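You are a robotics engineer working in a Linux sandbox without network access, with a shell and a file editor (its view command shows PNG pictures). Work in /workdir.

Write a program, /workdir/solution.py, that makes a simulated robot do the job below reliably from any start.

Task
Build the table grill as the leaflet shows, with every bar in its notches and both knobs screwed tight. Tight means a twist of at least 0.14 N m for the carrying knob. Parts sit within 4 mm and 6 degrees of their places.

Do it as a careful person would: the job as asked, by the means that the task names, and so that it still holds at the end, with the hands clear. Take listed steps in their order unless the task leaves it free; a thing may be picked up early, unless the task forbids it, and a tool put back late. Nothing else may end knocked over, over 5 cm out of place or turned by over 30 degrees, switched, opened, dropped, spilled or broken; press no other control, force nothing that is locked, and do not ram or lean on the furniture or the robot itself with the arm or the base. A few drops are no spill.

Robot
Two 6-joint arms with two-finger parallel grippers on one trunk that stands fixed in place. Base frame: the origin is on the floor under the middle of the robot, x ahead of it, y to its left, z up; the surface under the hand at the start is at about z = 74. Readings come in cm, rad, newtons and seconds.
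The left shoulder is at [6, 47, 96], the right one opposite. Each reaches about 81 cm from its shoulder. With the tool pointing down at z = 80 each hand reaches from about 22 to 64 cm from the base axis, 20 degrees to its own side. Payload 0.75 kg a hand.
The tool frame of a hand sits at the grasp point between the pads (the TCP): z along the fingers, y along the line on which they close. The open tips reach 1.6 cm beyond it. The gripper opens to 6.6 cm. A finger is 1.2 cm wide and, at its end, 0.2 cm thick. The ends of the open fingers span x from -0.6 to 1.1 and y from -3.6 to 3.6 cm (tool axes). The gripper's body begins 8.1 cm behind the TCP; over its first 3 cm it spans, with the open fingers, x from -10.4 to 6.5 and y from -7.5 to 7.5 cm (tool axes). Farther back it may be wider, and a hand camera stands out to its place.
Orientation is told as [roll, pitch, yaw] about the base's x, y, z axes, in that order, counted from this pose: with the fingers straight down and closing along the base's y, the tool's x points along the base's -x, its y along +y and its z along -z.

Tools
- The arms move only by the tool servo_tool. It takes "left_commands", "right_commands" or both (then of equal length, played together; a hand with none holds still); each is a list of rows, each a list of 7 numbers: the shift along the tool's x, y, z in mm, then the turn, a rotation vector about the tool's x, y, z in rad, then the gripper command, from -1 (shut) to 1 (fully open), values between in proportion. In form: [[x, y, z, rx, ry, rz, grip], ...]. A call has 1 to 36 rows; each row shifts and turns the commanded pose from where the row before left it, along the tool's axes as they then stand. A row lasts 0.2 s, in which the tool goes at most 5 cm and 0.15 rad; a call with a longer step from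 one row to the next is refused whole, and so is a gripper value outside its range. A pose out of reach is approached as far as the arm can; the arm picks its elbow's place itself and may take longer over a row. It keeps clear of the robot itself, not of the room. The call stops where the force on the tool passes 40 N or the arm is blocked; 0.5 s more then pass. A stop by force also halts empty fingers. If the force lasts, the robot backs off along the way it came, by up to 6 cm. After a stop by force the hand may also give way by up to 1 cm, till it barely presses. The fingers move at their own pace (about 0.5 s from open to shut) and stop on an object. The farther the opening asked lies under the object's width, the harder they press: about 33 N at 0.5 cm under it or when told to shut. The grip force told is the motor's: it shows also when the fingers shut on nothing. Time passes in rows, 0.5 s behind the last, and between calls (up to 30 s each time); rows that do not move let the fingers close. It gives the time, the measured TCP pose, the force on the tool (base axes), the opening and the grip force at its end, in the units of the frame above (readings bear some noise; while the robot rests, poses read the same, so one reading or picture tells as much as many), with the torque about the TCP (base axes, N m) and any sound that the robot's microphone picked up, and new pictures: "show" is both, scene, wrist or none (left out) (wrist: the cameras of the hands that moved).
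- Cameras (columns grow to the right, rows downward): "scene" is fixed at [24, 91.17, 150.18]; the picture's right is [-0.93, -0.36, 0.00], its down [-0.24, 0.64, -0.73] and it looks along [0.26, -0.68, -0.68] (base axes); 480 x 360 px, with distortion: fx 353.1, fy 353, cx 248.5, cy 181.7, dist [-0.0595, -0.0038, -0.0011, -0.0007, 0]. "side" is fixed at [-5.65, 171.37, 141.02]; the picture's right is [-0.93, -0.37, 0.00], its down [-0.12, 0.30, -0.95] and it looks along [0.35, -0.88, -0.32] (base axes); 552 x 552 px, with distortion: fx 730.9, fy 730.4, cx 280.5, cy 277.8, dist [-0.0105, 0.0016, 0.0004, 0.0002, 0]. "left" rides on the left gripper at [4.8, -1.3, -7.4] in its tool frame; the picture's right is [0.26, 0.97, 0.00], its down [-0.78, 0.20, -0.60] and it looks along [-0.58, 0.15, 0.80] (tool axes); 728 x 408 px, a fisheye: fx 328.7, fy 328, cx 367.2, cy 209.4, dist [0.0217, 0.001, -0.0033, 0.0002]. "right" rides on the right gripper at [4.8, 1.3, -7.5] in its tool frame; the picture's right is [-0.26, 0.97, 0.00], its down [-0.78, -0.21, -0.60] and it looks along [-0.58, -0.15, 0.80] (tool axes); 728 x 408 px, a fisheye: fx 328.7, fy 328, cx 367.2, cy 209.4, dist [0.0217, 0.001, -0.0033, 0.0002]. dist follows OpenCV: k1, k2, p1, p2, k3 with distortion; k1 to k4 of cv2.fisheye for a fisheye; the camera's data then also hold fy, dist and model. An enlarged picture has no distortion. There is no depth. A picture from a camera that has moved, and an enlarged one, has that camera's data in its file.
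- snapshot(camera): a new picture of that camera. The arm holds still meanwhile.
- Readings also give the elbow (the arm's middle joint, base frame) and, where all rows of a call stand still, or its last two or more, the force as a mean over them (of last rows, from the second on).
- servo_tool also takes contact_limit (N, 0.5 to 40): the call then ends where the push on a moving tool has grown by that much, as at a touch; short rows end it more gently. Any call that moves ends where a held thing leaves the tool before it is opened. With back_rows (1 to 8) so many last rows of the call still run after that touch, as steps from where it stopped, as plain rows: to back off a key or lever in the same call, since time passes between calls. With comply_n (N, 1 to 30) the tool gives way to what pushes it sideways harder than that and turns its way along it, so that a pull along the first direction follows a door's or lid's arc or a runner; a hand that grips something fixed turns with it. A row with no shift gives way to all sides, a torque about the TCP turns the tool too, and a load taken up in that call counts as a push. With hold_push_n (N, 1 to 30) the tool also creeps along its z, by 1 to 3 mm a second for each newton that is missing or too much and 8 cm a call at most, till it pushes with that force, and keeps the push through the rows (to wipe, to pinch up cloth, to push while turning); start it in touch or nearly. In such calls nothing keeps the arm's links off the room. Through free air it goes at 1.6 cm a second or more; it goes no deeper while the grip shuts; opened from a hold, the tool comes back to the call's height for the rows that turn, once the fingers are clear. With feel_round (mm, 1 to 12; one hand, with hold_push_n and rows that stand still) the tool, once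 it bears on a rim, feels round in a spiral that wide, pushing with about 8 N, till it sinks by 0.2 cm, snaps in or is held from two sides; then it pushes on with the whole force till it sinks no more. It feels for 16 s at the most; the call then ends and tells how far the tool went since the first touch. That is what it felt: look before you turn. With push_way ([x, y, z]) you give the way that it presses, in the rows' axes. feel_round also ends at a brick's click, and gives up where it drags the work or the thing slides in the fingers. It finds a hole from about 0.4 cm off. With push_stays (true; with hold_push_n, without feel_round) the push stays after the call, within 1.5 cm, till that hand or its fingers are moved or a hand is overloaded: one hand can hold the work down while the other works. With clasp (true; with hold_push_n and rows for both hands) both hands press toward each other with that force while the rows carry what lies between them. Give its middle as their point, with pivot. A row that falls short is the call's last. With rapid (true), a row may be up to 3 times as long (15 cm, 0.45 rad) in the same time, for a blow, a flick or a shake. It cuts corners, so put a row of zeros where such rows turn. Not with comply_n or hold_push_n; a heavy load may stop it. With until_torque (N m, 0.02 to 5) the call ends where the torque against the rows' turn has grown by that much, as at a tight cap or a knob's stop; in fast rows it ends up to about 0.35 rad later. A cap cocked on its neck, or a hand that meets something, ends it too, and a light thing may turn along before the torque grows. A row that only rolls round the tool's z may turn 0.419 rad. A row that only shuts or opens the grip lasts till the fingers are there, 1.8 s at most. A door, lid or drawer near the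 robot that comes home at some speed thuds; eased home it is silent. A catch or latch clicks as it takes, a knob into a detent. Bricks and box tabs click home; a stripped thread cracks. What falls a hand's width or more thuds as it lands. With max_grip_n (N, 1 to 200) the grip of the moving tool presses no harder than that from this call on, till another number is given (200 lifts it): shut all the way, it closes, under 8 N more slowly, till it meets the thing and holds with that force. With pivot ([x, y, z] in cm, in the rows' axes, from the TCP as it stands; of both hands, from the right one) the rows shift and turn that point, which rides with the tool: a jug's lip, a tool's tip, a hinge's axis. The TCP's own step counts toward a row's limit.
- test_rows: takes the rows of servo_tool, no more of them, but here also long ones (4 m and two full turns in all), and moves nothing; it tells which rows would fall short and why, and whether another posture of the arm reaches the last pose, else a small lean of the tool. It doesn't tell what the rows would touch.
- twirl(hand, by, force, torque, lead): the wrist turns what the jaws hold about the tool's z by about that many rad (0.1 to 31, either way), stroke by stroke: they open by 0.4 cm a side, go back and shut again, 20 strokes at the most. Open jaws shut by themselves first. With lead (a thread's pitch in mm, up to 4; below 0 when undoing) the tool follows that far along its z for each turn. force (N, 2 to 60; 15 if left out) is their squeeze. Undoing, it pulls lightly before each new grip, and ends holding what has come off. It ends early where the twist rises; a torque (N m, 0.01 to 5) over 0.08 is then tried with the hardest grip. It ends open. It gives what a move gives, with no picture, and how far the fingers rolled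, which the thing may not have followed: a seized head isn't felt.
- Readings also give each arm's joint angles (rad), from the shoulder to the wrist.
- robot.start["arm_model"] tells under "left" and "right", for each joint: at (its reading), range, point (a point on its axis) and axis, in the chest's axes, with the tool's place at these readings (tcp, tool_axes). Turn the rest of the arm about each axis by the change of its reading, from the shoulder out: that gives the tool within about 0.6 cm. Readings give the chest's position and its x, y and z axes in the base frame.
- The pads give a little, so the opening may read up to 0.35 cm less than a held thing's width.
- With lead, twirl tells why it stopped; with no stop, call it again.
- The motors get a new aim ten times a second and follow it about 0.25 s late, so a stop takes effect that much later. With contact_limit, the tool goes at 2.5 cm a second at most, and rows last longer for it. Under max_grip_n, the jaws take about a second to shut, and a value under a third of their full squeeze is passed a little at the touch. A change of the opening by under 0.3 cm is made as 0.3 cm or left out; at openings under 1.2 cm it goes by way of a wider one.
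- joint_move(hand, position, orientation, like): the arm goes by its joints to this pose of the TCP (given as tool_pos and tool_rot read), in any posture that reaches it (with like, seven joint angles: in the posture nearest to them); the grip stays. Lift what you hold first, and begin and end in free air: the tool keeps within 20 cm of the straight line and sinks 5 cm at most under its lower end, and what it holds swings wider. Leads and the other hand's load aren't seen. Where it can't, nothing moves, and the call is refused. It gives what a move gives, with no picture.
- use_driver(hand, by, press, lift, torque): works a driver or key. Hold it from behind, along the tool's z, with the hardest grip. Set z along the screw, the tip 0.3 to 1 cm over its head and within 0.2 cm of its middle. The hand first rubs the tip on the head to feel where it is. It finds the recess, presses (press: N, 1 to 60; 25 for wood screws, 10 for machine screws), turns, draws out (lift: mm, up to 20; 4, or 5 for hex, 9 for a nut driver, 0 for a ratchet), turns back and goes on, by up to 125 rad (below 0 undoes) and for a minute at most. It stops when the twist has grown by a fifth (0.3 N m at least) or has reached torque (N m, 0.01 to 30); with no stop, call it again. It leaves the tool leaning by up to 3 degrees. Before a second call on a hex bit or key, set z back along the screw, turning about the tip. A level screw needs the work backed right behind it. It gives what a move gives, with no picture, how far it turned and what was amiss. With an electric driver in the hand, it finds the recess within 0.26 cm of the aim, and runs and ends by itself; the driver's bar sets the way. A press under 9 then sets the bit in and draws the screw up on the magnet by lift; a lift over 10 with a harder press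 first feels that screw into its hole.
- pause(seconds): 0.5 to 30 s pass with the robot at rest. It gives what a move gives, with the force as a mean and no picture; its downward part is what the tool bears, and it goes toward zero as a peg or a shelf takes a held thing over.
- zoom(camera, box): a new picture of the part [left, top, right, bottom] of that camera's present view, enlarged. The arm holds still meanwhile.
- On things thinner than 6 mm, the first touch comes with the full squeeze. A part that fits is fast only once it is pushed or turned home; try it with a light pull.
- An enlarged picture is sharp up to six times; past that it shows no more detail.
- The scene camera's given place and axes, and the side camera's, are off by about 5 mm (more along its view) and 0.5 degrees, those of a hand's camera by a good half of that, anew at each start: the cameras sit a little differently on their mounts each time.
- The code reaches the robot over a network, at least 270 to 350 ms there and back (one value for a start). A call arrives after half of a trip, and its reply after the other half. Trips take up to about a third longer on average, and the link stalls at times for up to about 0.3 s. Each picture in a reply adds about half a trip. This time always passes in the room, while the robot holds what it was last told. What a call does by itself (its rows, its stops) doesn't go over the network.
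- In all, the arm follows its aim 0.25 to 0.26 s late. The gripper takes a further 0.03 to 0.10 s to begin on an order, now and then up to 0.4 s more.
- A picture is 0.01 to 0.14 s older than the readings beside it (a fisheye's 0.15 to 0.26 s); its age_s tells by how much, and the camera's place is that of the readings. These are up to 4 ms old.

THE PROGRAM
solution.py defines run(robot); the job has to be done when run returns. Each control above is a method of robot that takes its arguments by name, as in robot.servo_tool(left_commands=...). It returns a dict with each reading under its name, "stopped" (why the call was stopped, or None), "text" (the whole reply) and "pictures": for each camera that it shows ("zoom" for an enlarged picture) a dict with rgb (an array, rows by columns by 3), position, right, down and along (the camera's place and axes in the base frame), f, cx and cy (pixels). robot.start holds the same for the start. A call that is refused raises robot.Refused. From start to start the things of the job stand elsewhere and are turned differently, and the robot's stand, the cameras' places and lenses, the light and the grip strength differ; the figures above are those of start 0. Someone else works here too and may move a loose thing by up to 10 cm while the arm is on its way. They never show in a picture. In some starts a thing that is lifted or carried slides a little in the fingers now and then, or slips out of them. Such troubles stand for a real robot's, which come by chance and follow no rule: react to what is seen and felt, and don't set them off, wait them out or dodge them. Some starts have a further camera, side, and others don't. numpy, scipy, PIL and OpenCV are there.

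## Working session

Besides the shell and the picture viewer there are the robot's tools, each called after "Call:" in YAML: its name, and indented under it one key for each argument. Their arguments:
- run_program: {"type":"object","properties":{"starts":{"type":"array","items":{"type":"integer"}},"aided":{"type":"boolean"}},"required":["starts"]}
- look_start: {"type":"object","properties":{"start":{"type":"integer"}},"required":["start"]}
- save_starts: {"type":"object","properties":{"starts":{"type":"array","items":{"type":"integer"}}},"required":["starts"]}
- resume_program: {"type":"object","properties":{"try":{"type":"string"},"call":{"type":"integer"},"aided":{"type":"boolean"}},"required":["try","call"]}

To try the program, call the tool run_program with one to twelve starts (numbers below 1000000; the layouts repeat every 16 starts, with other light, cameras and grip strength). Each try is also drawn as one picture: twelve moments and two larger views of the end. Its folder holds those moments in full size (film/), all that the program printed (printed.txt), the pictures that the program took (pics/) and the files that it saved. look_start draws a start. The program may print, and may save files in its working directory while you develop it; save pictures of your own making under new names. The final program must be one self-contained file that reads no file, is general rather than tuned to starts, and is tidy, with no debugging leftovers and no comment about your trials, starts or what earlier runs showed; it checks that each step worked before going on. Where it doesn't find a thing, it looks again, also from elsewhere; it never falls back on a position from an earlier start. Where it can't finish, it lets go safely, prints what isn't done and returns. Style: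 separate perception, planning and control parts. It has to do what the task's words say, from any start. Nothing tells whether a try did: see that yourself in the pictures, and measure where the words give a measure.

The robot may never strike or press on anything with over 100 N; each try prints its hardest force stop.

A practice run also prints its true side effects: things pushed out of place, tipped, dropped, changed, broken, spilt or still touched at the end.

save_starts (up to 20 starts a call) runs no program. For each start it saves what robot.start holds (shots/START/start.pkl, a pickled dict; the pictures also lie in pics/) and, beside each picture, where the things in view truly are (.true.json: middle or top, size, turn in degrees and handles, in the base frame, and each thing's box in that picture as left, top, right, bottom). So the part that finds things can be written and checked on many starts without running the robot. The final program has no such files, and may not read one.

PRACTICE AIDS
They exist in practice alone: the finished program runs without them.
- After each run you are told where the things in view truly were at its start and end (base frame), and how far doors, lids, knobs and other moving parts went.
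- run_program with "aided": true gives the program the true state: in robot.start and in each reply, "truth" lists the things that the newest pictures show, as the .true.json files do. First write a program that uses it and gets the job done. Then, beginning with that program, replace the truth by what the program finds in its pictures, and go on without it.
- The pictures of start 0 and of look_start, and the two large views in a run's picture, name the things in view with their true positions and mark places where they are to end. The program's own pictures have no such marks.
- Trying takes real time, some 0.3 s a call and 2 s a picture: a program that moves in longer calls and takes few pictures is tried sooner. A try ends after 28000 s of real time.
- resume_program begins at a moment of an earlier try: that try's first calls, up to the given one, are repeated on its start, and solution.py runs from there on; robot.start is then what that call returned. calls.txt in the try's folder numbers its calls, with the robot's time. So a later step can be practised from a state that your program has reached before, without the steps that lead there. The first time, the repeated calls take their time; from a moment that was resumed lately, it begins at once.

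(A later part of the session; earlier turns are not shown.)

```bash
cd /workdir/dev; cat src/30_measure.py src/40_detect.py
```

```text
# ======================================================================================
# Perception: pictures, and measuring a pose by fitting a model's edges to them
# ======================================================================================

class View:
    """A picture from a hand camera, with its lens, its pose T and what stands in its way."""

    def __init__(self, picture, side, read, gap, balls):
        self.rgb = picture["rgb"]
        self.side, self.read, self.gap, self.balls = side, read, round(gap, 1), balls
        self.size = np.array(self.rgb.shape[1::-1])
        self.lens = picture.get("dist") if picture.get("model") == "fisheye" else None
        self.focal = np.array([picture["f"], picture.get("fy", picture["f"])])
        self.centre = np.array([picture["cx"], picture["cy"]]) + (0.0 if self.lens is None else 0.5)
        self.T = self.mount = np.eye(4)
        self.tone = cv2.GaussianBlur(8 * np.sqrt(self.rgb.astype("f4") + 4), (0, 0), 0.8)
        rng = np.random.default_rng(0)
        spots = rng.uniform(0.2 * self.size, 0.8 * self.size, (400, 2))
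        self.noise = max(0.08, float(np.median(self.profiles(spots, unit(rng.normal(size=(400, 2))), 3, 3.0))))

    @property
    def eye(self):
        return self.T[:3, 3]

    def distortion(self, angle):
        return 1 + sum(k * angle ** (2 * i + 2) for i, k in enumerate(self.lens))

    def pixels(self, X):
        C = (X - self.eye) @ self.T[:3, :3]
        if self.lens is None:
            return C[..., :2] / np.maximum(C[..., 2:], 1e-3) * self.focal + self.centre
        radius = np.hypot(C[..., 0], C[..., 1]) + 1e-9
        angle = np.minimum(np.arctan2(radius, C[..., 2]), 1.5)
        return C[..., :2] * (angle * self.distortion(angle) / radius)[..., None] * self.focal + self.centre

    def rays(self, pixels):
        xy = (pixels - self.centre) / self.focal
        if self.lens is not None:
            radius = np.linalg.norm(xy, axis=1) + 1e-9
            angle = np.minimum(radius / self.distortion(radius / self.distortion(radius)), 1.5)
            xy = xy * (np.tan(angle) / radius)[:, None]
        return unit(np.c_[xy, np.ones(len(xy))]) @ self.T[:3, :3].T

    def frames(self, pixels, margin=4):
        inside = ((pixels > margin) & (pixels < self.size - 1 - margin)).all(-1)
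        return inside if self.lens is None else inside & (np.linalg.norm(pixels - self.centre, axis=-1) < 345)

    def shows(self, X, others=()):
        """Which points lie in the picture and behind neither the robot nor one of the other things."""
        shown = self.frames(self.pixels(X))
        shown[shown] = in_sight(X[shown], self.T @ inv(self.mount), self.mount, self.gap, self.balls, others)
        return shown

    def profiles(self, pixels, normals, reach, length):
        """The strength of an edge across each pixel's normal, at the offsets -reach to reach."""
        tangents = np.c_[-normals[:, 1], normals[:, 0]] * np.reshape(length, (-1, 1))
        across = np.arange(-reach - 1, reach + 2)[None, :, None] * normals[:, None]
        total = 0
        for along in (-1, -0.5, 0, 0.5, 1):
            at = ((pixels + along * tangents)[:, None] + across).astype("f4")
            total = total + cv2.remap(self.tone, at, None, cv2.INTER_LINEAR, borderMode=cv2.BORDER_REPLICATE)
        slope = (total[:, 2:] - total[:, :-2]) / 10
        grey = slope.mean(2)
        return np.sqrt(grey ** 2 + ((slope - grey[..., None]) ** 2).sum(2))


def in_sight(X, tool, mount, gap, balls, others):
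    """Which points a hand's camera sees past its own fingers, the other arm's balls and the other things."""
    eye = (tool @ mount)[:3, 3]
    seen = np.ones(len(X), bool)
    bodies = [(fingers(gap), tool, 0.1)] if gap >= 0 else []
    for body, T, grow in bodies + [(thing.shape, thing.T, 0.04) for thing in others]:
        back = inv(T)
        seen[seen] = ~body.hides(apply(back, eye), apply(back, X[seen]), grow)
    if len(balls):
        rays, centres = X[seen] - eye, balls[:, :3] - eye
        square, dots = (rays * rays).sum(1)[:, None], rays @ centres.T
        along = np.clip(dots / square, 0, 1)
        seen[seen] = ((centres * centres).sum(1) - 2 * along * dots + along ** 2 * square > (balls[:, 3] + 0.1) ** 2).all(1)
    return seen


class Outline:
    """The edge samples of a shape that show in one view, and how they move with the shape."""

    def __init__(self, view, shape, T, others, most=700):
        index = shape.visible(apply(inv(T), view.eye))
        index = index[view.shows(apply(T, shape.points[index]), others)]
        if len(index) > most:
            index = np.random.default_rng(0).choice(index, most, replace=False)
        self.view, self.points = view, shape.points[index]
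        self.steps = shape.directions[index] * shape.spacing[index, None]
        self.put(T)

    def __len__(self):
        return len(self.points)

    def put(self, T):
        X = apply(T, self.points)
        self.pixels = self.view.pixels(X)
        tangents = (self.view.pixels(X + 0.02 * self.steps @ T[:3, :3].T) - self.pixels) / 0.02
        self.length = np.linalg.norm(tangents, axis=1)
        self.normals = unit(np.c_[tangents[:, 1], -tangents[:, 0]])
        shift = np.stack([((self.view.pixels(X + 0.01 * axis) - self.pixels) * self.normals).sum(1) / 0.01
                          for axis in T[:3, :3].T], 1)
        self.jacobian = np.c_[shift, np.cross(self.points, shift)]
        self.weight = np.minimum(1, self.length / 4)

    def profiles(self, reach):
        return self.view.profiles(self.pixels, self.normals, reach, np.clip(self.length / 2, 1, 5))

    def nearest_edges(self, spread):
        """For each sample the offset in pixels of the best edge near by, and its weight."""
        reach = int(3 * spread) + 2
        strength = self.profiles(reach)
        before, here, after = strength[:, :-2], strength[:, 1:-1], strength[:, 2:]
        offset = np.arange(1 - reach, reach) + np.clip(
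            0.5 * (before - after) / np.minimum(before - 2 * here + after, -1e-6), -0.5, 0.5)
        clear = np.maximum(here / self.view.noise - 2, 0)
        clear /= clear + 3
        score = np.where((here >= before) & (here > after), clear * np.exp(-0.5 * (offset / spread) ** 2), 0)
        best = np.arange(len(score)), score.argmax(1)
        return offset[best], np.where(score[best] > 1e-3, clear[best], 0) * self.weight


@dataclass
class Fit:
    """A measured pose, the share of the model's edges found there, and the covariance of its twist."""
    T: np.ndarray
    share: float = 0.0
    count: int = 0
    covariance: np.ndarray = field(default_factory=lambda: np.eye(6))

    def error_at(self, points):
        """The largest standard error among these points of the model."""
        slopes = [np.c_[np.eye(3), np.cross(np.eye(3), point).T] for point in points]
        return max(math.sqrt(np.trace(J @ self.covariance @ J.T)) for J in slopes)


def freedom(shift, turn, frame=None):
    """How a pose may be off: a column for each standard error, given in a frame of the model."""
    spread = np.diag(np.r_[np.broadcast_to(shift, 3), np.broadcast_to(turn, 3)])
    return spread if frame is None else adjoint(frame) @ spread


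def search_edges(outlines, T0, free, rng):
    """Anneals toward the pose whose outline lies on the most edges; returns it in standard errors."""
    z, width = np.zeros(free.shape[1]), 1.0
    while True:
        for outline in outlines:
            outline.put(T0 @ twist(free @ z))
        tables, blurs = [], []
        for outline in outlines:
            J = outline.jacobian @ free
            spread = width * math.sqrt((J * J).sum(1).mean())
            blur = max(0.8, spread / 4)
            reach = int(min(90, 3 * spread + 6 * blur))
            strength = outline.profiles(reach)
            strength = cv2.GaussianBlur(strength / (strength + 1.0 + 3 * outline.view.noise), (0, 1), blur)
            strength -= 0.7 * cv2.GaussianBlur(strength, (0, 1), 6 * blur)
            some = rng.permutation(len(J))[:300]
            tables.append((J[some].astype("f4"), (strength * outline.weight[:, None])[some] * len(J) / len(some), reach))
            blurs.append(blur)
        mean, covariance = np.zeros(len(z)), np.eye(len(z)) * width ** 2
        for _ in range(3):
            trials = rng.multivariate_normal(mean, covariance, 900)
            score = -0.002 * sum(map(len, outlines)) * ((z + trials) ** 2).sum(1)
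            for J, strength, reach in tables:
                column = np.clip(np.rint(trials.astype("f4") @ J.T).astype(int) + reach, 0, 2 * reach)
                score += strength[np.arange(len(J)), column].sum(1)
            best = trials[np.argsort(-score)[:30]]
            mean, covariance = best.mean(0), 1.5 * np.cov(best.T) + 1e-4 * width ** 2 * np.eye(len(z))
        z, width = z + mean, width * 0.45
        if max(blurs) < 1.3:
            return z


def fit(shape, T0, free, views, others=(), tries=2):
    """Measures a shape's pose near T0.  With no tries it only settles on the nearest edges."""
    def outlines_at(T):
        return [outline for outline in (Outline(view, shape, T, others) for view in views) if len(outline) > 5]

    best, first, rng = Fit(T0), outlines_at(T0), np.random.default_rng(0)
    for attempt in range(tries + 1 if first else 0):
        z = search_edges(first, T0, free, rng) if attempt else np.zeros(free.shape[1])
        outlines = outlines_at(T0 @ twist(free @ z)) if attempt else first
        if not outlines:
            continue
        for spread in (3.0, 2.0, 1.4, 1.0, 1.0):
            for outline in outlines:
                outline.put(T0 @ twist(free @ z))
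            offset, weight = (np.concatenate(part) for part in zip(*(o.nearest_edges(spread) for o in outlines)))
            J, step = np.concatenate([outline.jacobian for outline in outlines]) @ free, np.zeros(len(z))
            for scale in (1.0, 0.7, 0.5, 0.5):
                robust = weight / (1 + ((offset - J @ step) / (scale * spread)) ** 2) ** 2 / spread ** 2
                information = J.T @ (J * robust[:, None]) + np.eye(len(z))
                step = np.linalg.solve(information, J.T @ (robust * offset) - z)
            z = z + step
        expected = np.concatenate([outline.weight for outline in outlines])
        share = np.minimum(2 * weight, expected) @ np.exp(-0.5 * (offset / 0.8) ** 2) / expected.sum()
        if share > best.share:
            best = Fit(T0 @ twist(free @ z), share, len(offset), free @ inv(information) @ free.T)
    return best


# ======================================================================================
# Perception: where the arms and their cameras truly are
# ======================================================================================

class Calibration:
    """The errors of one arm: joint offsets, sag under its own weight, and the camera's mount."""
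    SPREAD = np.r_[0.02, 0.008, 0.01, 0.03, 0.035, 0.05, [0.0015, 0.003, 0.008, 0.008], [0.04] * 3, [0.003] * 3]

    def __init__(self, side, mount):
        self.side, self.measured_mount, self.errors = side, mount, np.zeros(len(self.SPREAD))

    @property
    def mount(self):
        return self.measured_mount @ twist(self.errors[10:])

    def offsets(self, q):
        return self.errors[:6] + np.r_[0, self.errors[6:10], 0] * gravity_torques(self.side, q)

    def camera(self, read):
        return tool_pose(self.side, read + self.offsets(read)) @ self.mount

    def place(self, view):
        view.T, view.mount = self.camera(view.read), self.mount
        return view

    def measure_mount(self, views):
        """Finds the camera's place on the hand from the fingers in its pictures."""
        found = []
        for view in views:
            ends = Shape(finger_solids(view.gap, whole=False), 0.12, lambda X: X[:, 2] > (-2.6 + 2.0 * (X[:, 0] > 1.2)))
            gap, balls, view.gap, view.balls = view.gap, view.balls, -1, ()
            seen = fit(ends, view.T @ inv(self.mount), freedom(0.3, 0.005, self.mount), [view])
            view.gap, view.balls = gap, balls
            found.append((seen.share, untwist(inv(self.mount) @ inv(seen.T) @ view.T)))
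        top = max(share for share, _ in found)
        if top > 0.4:
            self.measured_mount = self.mount @ twist(np.median([d for share, d in found if share > 0.8 * top], axis=0))


def calibrate(calibrations, sightings):
    """Fits both arms' errors to sightings (view, fit) of the resting firebox; returns its pose."""
    relative = [inv(view.T) @ seen.T for view, seen in sightings]
    floors = [freedom(0.04, 0.0015, inv(T)) for T in relative]
    weights = [inv(np.linalg.cholesky(2 * seen.covariance + floor @ floor.T))
               for (_, seen), floor in zip(sightings, floors)]
    start = sightings[0][1].T
    spread = np.r_[Calibration.SPREAD, Calibration.SPREAD, 10, 10, 1]

    def misfits(z):
        errors = z * spread
        calibrations["left"].errors, calibrations["right"].errors = np.split(errors[:-3], 2)
        T = upright(start[0, 3] + errors[-3], start[1, 3] + errors[-2], yaw_of(start) + errors[-1])
        return T, np.array([W @ untwist(inv(T) @ calibrations[view.side].camera(view.read) @ Z)
                            for (view, _), Z, W in zip(sightings, relative, weights)])

    z = np.zeros(len(spread))
    for scale in (1000, 30, 8, 5):
        misfit = misfits(z)[1]
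        J = np.stack([(misfits(z + 1e-4 * step)[1] - misfit).ravel() / 1e-4 for step in np.eye(len(z))], 1)
        robust = np.repeat(1 / (1 + (misfit ** 2).sum(1) / scale ** 2), 6)
        z = z - np.linalg.solve(J.T @ (J * robust[:, None]) + np.eye(len(z)), J.T @ (robust * misfit.ravel()) + z)
    return misfits(z)[0]


# ======================================================================================
# Perception: finding things by their colours on a map of the table
# ======================================================================================

CELL = 0.35
MAP_X, MAP_Y = np.arange(14, 84, CELL), np.arange(-78, 76, CELL)

# Ranges of log(red / green), log(blue / green) and log(green), counted from the table's own.
COLOURS = {
    "table": ((-0.08, 0.07), (-0.08, 0.07), (-1.2, 9)),
    "dark": ((0.06, 0.27), (0.02, 0.22), (-9, -0.45)),
    "steel": ((0.07, 0.40), (-0.03, 0.22), (-1.0, 9)),
    "white": ((0.07, 0.27), (0.02, 0.22), (-0.3, 9)),
    "wood": ((0.09, 0.65), (-0.48, 0.03), (-1.2, 9)),
    "blue": ((-9, 0.1), (0.22, 9), (-9, 9)),
    "red": ((0.62, 9), (-0.55, 0.15), (-9, 9)),
    "brass": ((0.1, 9), (-9, -0.45), (-9, 9)),
}
COLOUR_OF = {"brick": "wood", "cup": "brass", "gutter": "steel", "frame": "red", "bearer": "steel", "bar": "blue",
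             "back plate": "steel", "knob": "wood"}

# What the larger things look like from above: colour, height and rectangles (x0, x1, y0, y1).
PATCHES = {
    "firebox": [(colour, 3.2, [(-12.4, 12.4, -7, 8.4), (-2, 2, -11, -7)]) for colour in ("dark", "other")],
    "leaflet": [("white", 2.0, [(-21, 21, 1, 7)])],
    "rack": [("other", 0.5, [(-4.5, 4.5, -19.4, 2.1)]), ("wood", 2.2, [(-2.8, 2.8, -18.7, 2.1)]),
             ("red", 4.5, [(-6, 6, -4.8, 0.5)])],
}


def patches(kind, rest):
    if kind in PATCHES:
        return PATCHES[kind]
    corners = apply(rest, shape_of(kind).corners)
    (x0, y0, _), (x1, y1, top) = corners.min(0), corners.max(0)
    trim = 0.3 if kind in ("cup", "knob") else 0.1
    return [(COLOUR_OF[kind], 0.85 * top, [(x0 + trim, x1 - trim, y0 + trim, y1 - trim)])]


def stencil(rectangles, yaw):
    """Weights that add up to one over the turned rectangles and to minus one in a band round them."""
    half = int((np.hypot(*np.abs(rectangles).reshape(-1, 2, 2).max((0, 2))) + 2) / CELL)
    x, y = np.mgrid[-half:half + 1, -half:half + 1] * CELL
    u, v = math.cos(yaw) * x + math.sin(yaw) * y, math.cos(yaw) * y - math.sin(yaw) * x
    outside = np.min([np.maximum(np.maximum(x0 - u, u - x1), np.maximum(y0 - v, v - y1))
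                      for x0, x1, y0, y1 in rectangles], 0)
    inner, band = np.clip(0.5 - outside / CELL, 0, 1), np.clip(1.5 - np.abs(outside - 0.95) / CELL, 0, 1)
    return (inner / inner.sum() - 0.7 * band / band.sum()).astype("f4")


class Chart:
    """Some views laid over the table, with all that is already known painted out of them."""
    GRAIN = 4

    def __init__(self, views, table=None):
        self.views, self.known, self.ends, self.open, self.hues = views, [], [], [], []
        for view in views:
            pixels = np.stack(np.meshgrid(*[np.arange(self.GRAIN / 2, n, self.GRAIN) - 0.5 for n in view.size]), -1)
            rays = view.rays(pixels.reshape(-1, 2))
            ends = view.eye + rays * ((view.eye[2] - TABLE) / np.maximum(-rays[:, 2], 0.2))[:, None]
            shown = view.shows(ends) & ~STAND.hides(view.eye, ends) & (rays[:, 2] < -0.2)
            self.ends.append(ends)
            glare = cv2.resize((view.rgb[..., 1] > 243).astype("f4"), pixels.shape[1::-1], interpolation=cv2.INTER_AREA)
            self.open.append(cv2.erode(shown.reshape(glare.shape).astype("f4"), np.ones((5, 5))) * (1 - 0.7 * glare))
            logs = np.log(cv2.GaussianBlur(view.rgb.astype("f4"), (0, 0), 0.8) + 8)
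            hues = logs - logs[..., 1:2] * np.float32([1, 0, 1])
            self.hues.append(hues[..., [0, 2, 1]])
        for side in SHOULDERS:
            self.count_from_table([i for i, view in enumerate(views) if view.side == side])
        self.table = self.outline() if table is None else table

    def count_from_table(self, indices):
        """Takes the table's green, as this camera sees it, for the zero of the hues."""
        if indices:
            half = self.GRAIN // 2
            hues = np.concatenate([self.hues[i][half::self.GRAIN, half::self.GRAIN][self.open[i] > 0.5] for i in indices])
            green = hues[(hues[:, 0] + 0.6 * hues[:, 1] < -0.1) & (hues[:, 0] < 0) & (hues[:, 2] > 4.3)]
            for i in indices:
                self.hues[i] = self.hues[i] - (np.median(green, 0) if len(green) else np.float32([-0.15, -0.12, 5.3]))

    def paint_out(self, thing):
        self.known.append(thing)
        back = inv(thing.T)
        for view, ends, mask in zip(self.views, self.ends, self.open):
            mask[thing.shape.hides(apply(back, view.eye), apply(back, ends), 0.25).reshape(mask.shape)] = 0

    def evidence(self, colour, height):
        """For each cell at this height, from 1 where it has the colour to -1 where it has not."""
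        if colour == "other":
            return -self.evidence("table", height)
        cells = np.stack(np.meshgrid(MAP_X, MAP_Y, [TABLE + height], indexing="ij"), -1)[:, :, 0].astype("f4")
        low, high = np.float32(COLOURS[colour]).T
        total, weights = 0.0, 0.03
        for view, hues, mask in zip(self.views, self.hues, self.open):
            at = view.pixels(cells).astype("f4")
            seen = cv2.remap(hues, at, None, cv2.INTER_LINEAR)
            match = np.clip(0.5 + np.minimum(seen - low, high - seen) / np.float32([0.05, 0.05, 0.3]), 0, 1).prod(2)
            steep = (view.eye[2] - TABLE - height) / np.linalg.norm(cells - view.eye, axis=2)
            weight = cv2.remap(mask, (at + 0.5) / self.GRAIN - 0.5, None, cv2.INTER_NEAREST) * steep ** 4
            total, weights = total + weight * (2 * match - 1), weights + weight
        return (total / weights).astype("f4")

    def candidates(self, kind, rest, count):
        """The poses, with their scores, at which the map looks most like this kind of thing."""
        layers = [(np.where(self.table > 1.2, self.evidence(colour, height), np.float32(-1)), rectangles)
                  for colour, height, rectangles in patches(kind, rest)]
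        radius = shape_of(kind).radius
        yaws = np.arange(0, np.pi if rest is UPRIGHT and kind not in PATCHES else 2 * np.pi, min(0.4, 0.6 / radius))
        best, turn = np.full(layers[0][0].shape, -9, "f4"), np.zeros(layers[0][0].shape)
        for yaw in yaws:
            score = sum(cv2.filter2D(layer, -1, stencil(rectangles, yaw), borderType=cv2.BORDER_CONSTANT)
                        for layer, rectangles in layers) / (1.7 * len(layers))
            best, turn = np.maximum(best, score), np.where(score > best, yaw, turn)
        i, j = np.nonzero(best == ndimage.maximum_filter(best, 7))
        return [(best[i[n], j[n]], upright(MAP_X[i[n]], MAP_Y[j[n]], turn[i[n], j[n]]) @ rest)
                for n in np.argsort(-best[i, j])[:count]]

    def best_views(self, shape, T, count):
        """The views that show most of a shape."""
        points = apply(T, shape.points[::1 + len(shape.points) // 60])
        return sorted(self.views, key=lambda view: view.shows(points, self.known).mean() ** 2
                      / np.linalg.norm(view.eye - points.mean(0)))[-count:]

    def measure(self, shape, T, slack):
        """Fits a resting shape to two views; returns the better fit."""
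        fits = [fit(shape, T, resting_freedom(shape, T, slack), [view], self.known) for view in self.best_views(shape, T, 2)]
        return max(fits, key=lambda seen: seen.share * min(1.0, seen.count / 40))

    def measure_all_round(self, shape, T, free):
        """Fits a shape to several views at once; returns its pose and the share of its edges that they show."""
        views = self.best_views(shape, T, 4)
        T = fit(shape, T, free, views, self.known).T
        fits = [fit(shape, T, freedom(0.1, 0.004), [view], self.known, 1) for view in views]
        return T, sum(seen.share * seen.count for seen in fits) / (20 + sum(seen.count for seen in fits))

    def find(self, kind, count, rests=(UPRIGHT,), load=(), slack=0.5, last=None):
        """Up to count things of a kind that rest on the table in one of these ways.

        The load is what each bears, as things in its own frame.  One that has been seen before is
        sought at and round the place where it was last.
        """
        shape = shape_of(kind)
        if load:
            shape = Shape(shape.solids + [solid.moved(part.T) for part in load for solid in part.shape.solids], 0.6)
        guesses = [(score, T @ upright(0, 0, flip, 0), rest) for rest in rests for score, T in self.candidates(kind, rest, count + 4)
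                   for flip in (0, np.pi)[:1 + (kind == "firebox")] if score > (0.2 if kind in PATCHES else 0.35)]
        if last:
            guesses = [(0.6, last.T, UPRIGHT)] + [(score, T, rest) for score, T, rest in guesses
                                                  if np.linalg.norm((T - last.T)[:3, 3]) < 13 and T[:3, 0] @ last.T[:3, 0] > 0.5]
        rated, found = [], []
        for score, T, rest in guesses:
            seen = self.measure(shape, T, slack)
            if seen.share > 0.4:
                rating = score + seen.share * (1 + 2 * (kind in PATCHES)) - 0.1 * (rest is not UPRIGHT)
                rated.append((rating, laid_down(seen.T, rest)))
        for rating, T in sorted(rated, key=lambda pair: -pair[0]):
            thing = Thing(kind, T)
            if len(found) < count and rating > 0.85 and not any(overlap(thing, other) for other in self.known):
                self.enter(thing, load)
                found.append(thing)
        return found

    def enter(self, thing, load):
        for new in [thing] + [replace(part, T=thing.T @ part.T, carrier=thing) for part in load]:
            self.paint_out(new)

    def find_carrier(self, kind, before):
        """The firebox, the rack or the leaflet, with all that it bore among the things known before."""
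        old = next((thing for thing in before if thing.kind == kind), None)
        if old is None:
            self.find(kind, 1, load=[Thing(*slot) for slot in RACK_SLOTS if kind == "rack"], slack=1.0)
            return
        load = [replace(part, T=inv(old.T) @ part.T) for part in before if part.carrier is old]
        if not self.find(kind, 1, load=load, slack=1.0, last=old):
            self.enter(Thing(kind, old.T), load)

    def find_lodged(self, kind):
        """A part that has dropped into a vacant slot of the rack or onto a vacant seat."""
        places = {"rack": [T for slot_kind, T in RACK_SLOTS if slot_kind == kind], "firebox": dict(STEPS)[kind]}
        shape, best, lodged = shape_of(kind), 0.55, None
        for carrier in self.known:
            for place in places.get(carrier.kind, ()):
                if not any(overlap(Thing(kind, carrier.T @ place), other) for other in self.known if other.kind == kind):
                    seen, share = self.measure_all_round(shape, carrier.T @ place, freedom([0.5, 0.2, 0.2], [0.08, 0.03, 0.02]))
                    if share > best:
                        best, lodged = share, Thing(kind, seen, carrier)
                        if carrier.kind == "firebox" and seated(lodged, carrier.T @ place):
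                            lodged.seat = place
        if lodged:
            self.paint_out(lodged)

    def missing(self, kind):
        return len(dict(STEPS)[kind]) - sum(thing.kind == kind for thing in self.known)

    def take_stock(self, before, fallen):
        """Finds all things anew; parts of the fallen kinds, and missing ones, need not stand upright."""
        for kind in ("firebox", "leaflet", "rack"):
            self.find_carrier(kind, before)
        kinds = sorted(dict(STEPS), key=lambda kind: kind == "gutter")
        for kind in kinds:
            if self.missing(kind) and kind not in PLATES:
                self.find(kind, self.missing(kind), [UPRIGHT] + FALLEN[kind] * (kind in fallen))
        for kind in kinds:
            if self.missing(kind):
                self.find(kind, self.missing(kind), FALLEN[kind])
            if self.missing(kind):
                self.find_lodged(kind)
        return self.known

    def outline(self):
        """For each cell, how far it lies inside the table's outline."""
        labels = ndimage.label(ndimage.binary_opening(self.evidence("table", 0.0) > 0.1, iterations=2))[0]
        sizes = np.bincount(labels.ravel())
        cells = np.argwhere((labels > 0) & (sizes[labels] >= 0.1 * sizes[1:].max()))
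        outline = cv2.fillConvexPoly(np.zeros(labels.shape, "u1"), cv2.convexHull(cells[:, ::-1].astype("i4")), 1)
        return ndimage.distance_transform_edt(np.pad(outline, 1))[1:-1, 1:-1] * CELL


def overlap(thing, other):
    """Whether a good part of a thing lies within another's bounds."""
    X = apply(inv(other.T) @ thing.T, thing.shape.points)
    return other.kind != "firebox" and ((X > other.shape.low - 0.1) & (X < other.shape.high + 0.1)).all(1).mean() > 0.15


def resting_freedom(shape, T, slack):
    """A resting thing may be off in the table's plane; the camera's error adds a little in the rest."""
    return freedom([slack, slack, 0.15], [0.005, 0.005, slack / max(shape.radius, 5.0)], pose(T[:3, :3].T, shape.centre))


def laid_down(T, rest, z=TABLE):
    """The nearest pose in which a thing rests in the given way."""
    flat = T @ inv(rest)
    return upright(flat[0, 3], flat[1, 3], yaw_of(flat), z) @ rest
```

```bash
cd /workdir/dev; cat src/45_gauge.py src/50_paths.py src/55_views.py
```

```text
# ======================================================================================
# Perception: the firebox, and a part against the grill
# ======================================================================================

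def sight_firebox(view, poses, slack):
    """The firebox in a view that is not yet calibrated, near one of the poses and either way round."""
    guesses = [T @ upright(0, 0, flip, 0) for T in poses for flip in (0, np.pi)]
    return max((fit(shape_of("firebox"), T, np.c_[freedom([slack, slack, 0.4], [0.02, 0.02, 0.05 * slack]),
                                                  freedom(0.15, 0.015, inv(T) @ view.T)], [view]) for T in guesses),
               key=lambda seen: seen.share)


def agreeing(sightings):
    """The sightings of the firebox that agree with most others on which side is its front."""
    fronts = np.array([seen.T[:3, 1] * seen.share for _, seen in sightings])
    lead = fronts[(fronts @ fronts.sum(0)).argmax()]
    return [sighting for sighting, front in zip(sightings, fronts) if front @ lead > 0]


def hold_freedom(hold, slack=1.0):
    """A held part lies between the pads, but may have slid along them and swung."""
    return freedom([0.25 * slack, 0.1, 0.25 * slack], [0.02, 0.04 * slack, 0.015], inv(hold) @ pose(None, FINGERTIP))


def misplacement(part, T):
    """How far a part is from a pose: at its middle, in height at its worst corner, and in angle."""
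    D = inv(T) @ part.T
    if part.kind in ROUND or D[0, 0] < 0:
        D = D @ upright(0, 0, -yaw_of(D) if part.kind in ROUND else np.pi, 0)
    corners, centre = part.shape.corners, part.shape.centre
    return (np.linalg.norm(apply(D, centre) - centre), np.abs((apply(D, corners) - corners)[:, 2]).max(),
            np.linalg.norm(rotvec(D[:3, :3])))


def seated(part, T, slack=1.0):
    """Whether a part is in a seat; a knob may be anywhere on its thread."""
    if part.kind == "knob":
        T = shifted(T, np.clip(part.T[2, 3] - T[2, 3], 0, THREAD) * UP)
    middle, height, angle = misplacement(part, T)
    return middle < 0.28 * slack and height < 0.3 * slack and angle < 0.1 * slack


class Gauge:
    """Measures against the grill as built so far, so that the errors of the arms cancel."""

    def __init__(self, bench):
        self.bench, self.built, self.grill = bench, [], shape_of("firebox")

    def anchor(self, view, part, slack=0.2):
        """The firebox as one view shows it; the part only stands in the way."""
        firebox = self.bench.firebox
        built = [(thing, id(thing.seat)) for thing in self.bench.but(part) if thing.seat is not None]
        if built != self.built:
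            self.built, self.grill = built, Shape(firebox.shape.solids + [
                solid.moved(inv(firebox.T) @ thing.T) for thing, _ in built for solid in thing.shape.solids], 0.6)
        T = laid_down(firebox.T, UPRIGHT)
        free = np.c_[freedom([slack, slack, 0.1], [0.003, 0.003, slack / 20]), freedom(0.05, 0.004, inv(T) @ view.T)]
        return fit(self.grill, T, free, [view], self.bench.but(firebox, *[thing for thing, _ in built]))

    def displaced(self, views):
        """The seated parts that these views show out of their seats, or not at all."""
        firebox, found = self.bench.firebox, []
        for view in views:
            view.T = firebox.T @ inv(self.anchor(view, None, 0.4).T) @ view.T
        for part in [thing for thing in self.bench.things if thing.seat is not None]:
            seen = fit(part.shape, part.T, freedom(0.2, 0.03, pose(None, part.shape.centre)), views, self.bench.but(part))
            if seen.count > 100 and (seen.share < 0.3 or not seated(Thing(part.kind, seen.T), firebox.T @ part.seat, 1.3)):
                found.append(part)
        return found

    def measure(self, part, free, near, far):
        """Fits a part in the far camera's view and then in the near one's, both set right by the grill."""
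        anchors = [self.anchor(view, part) for view in (near, far)]
        if anchors[0].share > 0.3:
            self.bench.move(self.bench.firebox, anchors[0].T)
        far.T = self.bench.firebox.T @ inv(anchors[1].T) @ far.T
        best, floor = Fit(part.T), freedom(0.04, 0.003, pose(None, part.shape.centre))
        for view, anchor in zip((far, near), anchors[::-1]):
            seen = fit(part.shape, best.T, free, [view], self.bench.but(part))
            if anchor.share > 0.3 and seen.share > 0.35 and seen.count > 15:
                best, free = seen, np.linalg.cholesky(9 * seen.covariance + floor @ floor.T)
        return best

    def stud(self, knob, views):
        """Where the stud under a knob stands in views that have been set right; its frame has some play."""
        frame = min(self.bench.all("frame"), key=lambda frame: np.linalg.norm(frame.middle - knob.middle))
        seen = fit(frame_top(), frame.T, freedom([0.08, 0.12, 0.05], 0.003, pose(None, STUD)), views, self.bench.but(frame))
        return apply(seen.T if seen.share > 0.35 else frame.T, STUD)


# ======================================================================================
# Planning: clearance, ways through free air, and viewpoints
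# ======================================================================================

@dataclass
class Rig:
    """An arm as an obstacle: its opening, and points of what it holds in the tool's frame."""
    side: str
    gap: float = WIDE_OPEN
    load: np.ndarray = field(default_factory=lambda: np.zeros((0, 3)))

    def balls(self, q):
        held = apply(tool_pose(self.side, q), self.load)
        return np.r_[arm_balls(self.side, q, self.gap), np.c_[held, np.zeros(len(held))]]


def ball_gaps(balls, others):
    """How far each of the balls lies from the nearest of the others."""
    return (cdist(balls[:, :3], others[:, :3]) - others[:, 3]).min(1) - balls[:, 3]


class Obstacles:
    """The table, the robot's stand, some things, and balls that stand for the other arm."""

    def __init__(self, things, balls=()):
        self.bodies = [(thing.shape, inv(thing.T), thing.middle) for thing in things] + [(STAND, UPRIGHT, STAND.centre)]
        self.balls = np.reshape(balls, (-1, 4))

    def clearance(self, balls, enough=3.0):
        """The least distance of a set of balls from anything, as far as it is under enough; or of each of many sets."""
        X, radii = balls[..., :3].reshape(-1, 3), balls[..., 3].ravel()
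        gaps = np.minimum(enough, X[:, 2] - radii - TABLE)
        low, high = X.min(0) - radii.max() - enough, X.max(0) + radii.max() + enough
        for body, back, centre in self.bodies:
            if (centre + body.radius > low).all() and (centre - body.radius < high).all():
                local = X @ back[:3, :3].T + back[:3, 3]
                near = np.flatnonzero(np.maximum(body.low - local, local - body.high).max(1) - radii < gaps)
                if len(near):
                    gaps[near] = np.minimum(gaps[near], body.distance(local[near]) - radii[near])
        if len(self.balls):
            gaps = np.minimum(gaps, ball_gaps(balls.reshape(-1, 4), self.balls) - 1.0)
        return gaps.reshape(balls.shape[:-1]).min(-1)


def straight(side, A, B, step=1.0):
    """The postures along the straight way of the tool from A to B."""
    turn = rotvec(A[:3, :3].T @ B[:3, :3])
    n = 1 + int(max(np.linalg.norm(B[:3, 3] - A[:3, 3]), 20 * np.linalg.norm(turn)) / step)
    return [joints_for(side, pose(A[:3, :3] @ rot(t * turn), A[:3, 3] + t * (B[:3, 3] - A[:3, 3])))
            for t in np.linspace(0, 1, n + 1)]


def sweep(a, b):
    """About how far the hand goes between two postures."""
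    return float(np.linalg.norm((b - a) * [55, 55, 45, 20, 22, 12]))


def route(rig, start, goal, obstacles, margin=2.0):
    """A list of postures from start to goal that keeps clear of the obstacles, or None."""
    @lru_cache(None)
    def room(*q):
        return obstacles.clearance(rig.balls(np.array(q)), margin + 0.2)

    def free(a, b, widening=0.15):
        """A way may begin and end nearer to things than the margin, if it soon gets clear of them."""
        length = sweep(a, b)
        return all(room(*(a + t * (b - a))) >= min(margin, room(*a) - 0.15 + widening * t * length,
                                                   room(*b) - 0.15 + widening * (1 - t) * length)
                   for t in sorted(np.linspace(0, 1, 3 + int(length / 2))[1:-1], key=lambda t: abs(t - 0.5)))

    def raised(q):
        """The posture itself, and the ones above it that a free way leads to."""
        T, ways = tool_pose(rig.side, q), [[q]]
        inward = unit((SHOULDERS[rig.side] - T[:3, 3]) * [1, 1, 0])
        for height in (4, 9, 15, 22):
            for back in (0, 3, 7):
                above = joints_for(rig.side, shifted(T, height * UP + back * inward))
                if joint_room(above) > 0 and room(*above) > min(margin, room(*q)) - 0.15 and free(ways[-1][-1], above, 0):
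                    ways.append(ways[-1] + [above])
                    break
        return ways

    if free(start, goal):
        return [start, goal]
    pairs = sorted(itertools.product(raised(start), raised(goal)), key=lambda pair: len(pair[0]) + len(pair[1]))
    for up, down in pairs[1:]:
        if free(up[-1], down[-1]):
            return up + down[::-1]
    rng = np.random.default_rng(0)
    for attempt in range(150):
        up, down = pairs[rng.integers(len(pairs))]
        via = (up[-1] + down[-1]) / 2 + rng.normal(size=6) * [0.3, 0.3, 0.3, 0.3, 0.3, 0.6] * (0.5 + attempt / 75) - [0, 0.3, 0, 0, 0, 0]
        if joint_room(via) > 0 and room(*via) > margin and free(up[-1], via) and free(via, down[-1]):
            return up + [via] + down[::-1]
    return None


def filled(way):
    """A way of postures with more of them in between."""
    return [a + t * (b - a) for a, b in zip(way, way[1:]) for t in np.linspace(0, 1, 12)]


def aimed(side, mount, eye, target, rolls=24):
    """The postures in which the camera is at the eye and sees the target between the open fingers."""
    ray = mount[:3, :3] @ unit([0.03 if side == "right" else -0.03, 0.1, 1.0])
    sight = unit(np.subtract(target, eye))
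    R = rot(unit(np.cross(ray, sight)) * math.acos(np.clip(ray @ sight, -1, 1)))
    turns = [rot(sight * roll) @ R for roll in np.arange(rolls) * 2 * np.pi / rolls]
    postures = [joints_for(side, pose(R, eye - R @ mount[:3, 3])) for R in turns]
    return [q for q in postures if joint_room(q) > 0.08]


def bearing(azimuth, elevation):
    return np.array([math.cos(azimuth) * math.cos(elevation), math.sin(azimuth) * math.cos(elevation), math.sin(elevation)])


def information(thing, side, q, mount, gap, balls, others):
    """What the edges that a hand's camera would see of a thing tell about its pose."""
    tool, shape = tool_pose(side, q), thing.shape
    camera = inv(thing.T) @ tool @ mount
    index = shape.visible(camera[:3, 3])
    x, y, z = apply(inv(camera), shape.points[index]).T
    index = index[(np.abs(x) < 1.2 * z) & (np.abs(y) < 0.6 * z)]
    index = index[in_sight(apply(thing.T, shape.points[index]), tool, mount, gap, balls, others)]
    rays = shape.points[index] - camera[:3, 3]
    normals = unit(np.cross(rays, shape.directions[index])) / np.linalg.norm(rays, axis=1, keepdims=True)
    J = np.c_[normals, np.cross(shape.points[index], normals)] / 0.008
    return J.T @ J


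def viewpoints(side, mount, target, obstacles):
    """Free postures from which a hand's camera looks at a point."""
    for azimuth, elevation, distance in itertools.product(np.arange(0, 6.2, 0.35), (0.25, 0.5, 0.75, 1.05), (22, 30)):
        eye = target + distance * bearing(azimuth, elevation)
        if np.linalg.norm(eye - SHOULDERS[side]) < 70:
            natural = sorted(aimed(side, mount, eye, target, 16), key=lambda q: abs(q[3]) + abs(q[5]))
            yield from itertools.islice((q for q in natural[:4] if obstacles.clearance(arm_balls(side, q, WIDE_OPEN)) > 2.5), 1)


def best_viewpoint(watcher, worker, part, bench, obstacles):
    """The posture from which one arm best measures the part that the other holds over the grill."""
    balls, things = arm_balls(worker.side, worker.q, worker.gap), bench.but(part)
    known = np.diag([10.0] * 3 + [400.0] * 3) + 0.3 * information(
        part, worker.side, worker.q, worker.calibration.mount, round(worker.gap, 1), (), things)
    corners = list(itertools.product(*np.c_[part.shape.low, part.shape.high]))
    marks = apply(bench.firebox.T, bench.firebox.shape.points[::12])
    mount = watcher.calibration.mount

    def doubt(q):
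        total = known + information(part, watcher.side, q, mount, WIDE_OPEN, balls, things)
        shown = in_sight(marks, tool_pose(watcher.side, q), mount, WIDE_OPEN, balls, [part]).mean()
        return Fit(part.T, covariance=inv(total)).error_at(corners) / (0.2 + shown) * (1 + sweep(watcher.q, q) / 200)

    postures = list(viewpoints(watcher.side, mount, part.middle - UP, obstacles))
    if obstacles.clearance(arm_balls(watcher.side, watcher.q, WIDE_OPEN)) > 2.0:
        postures.append(watcher.q)
    if not postures:
        raise Trouble(f"there is no place from which to watch the {part.kind}")
    return min(postures, key=doubt)


def window(arm, part):
    """The part of an arm's picture that shows a part and enough of the grill round it."""
    x, y, z = apply(inv(arm.T @ arm.calibration.mount) @ part.T, part.shape.corners).T
    radius = np.hypot(x, y) + 1e-6
    pixels = np.c_[x, y] * (arm.focal * np.arctan2(radius, z) / radius)[:, None] + arm.picture_size / 2
    middle = (pixels.min(0) + pixels.max(0)) / 2
    half = np.minimum(np.maximum(np.ptp(pixels, axis=0) / 2 + 25, 140), arm.picture_size / 2)
    middle = np.clip(middle, half, arm.picture_size - half)
    return np.r_[middle - half, middle + half]


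def lookout(side, T, obstacles):
    """The posture from which the open hand looks at what it is going to grip at T."""
    inward = np.cross(UP, unit(SHOULDERS[side] - T[:3, 3]))
    for (back, up), lean in itertools.product(((8, 3), (8, 6), (10, 0), (4, 6), (12, 6), (4, 3), (0, 4.4)), (0.0, 0.25)):
        R = rot(lean * inward) @ T[:3, :3]
        q = joints_for(side, pose(R, T[:3, 3] + up * UP - back * R[:, 2]))
        if joint_room(q) > 0.02 and obstacles.clearance(arm_balls(side, q, WIDE_OPEN)) > 1.0:
            return q
    raise Trouble("there is no room to look before gripping")
```

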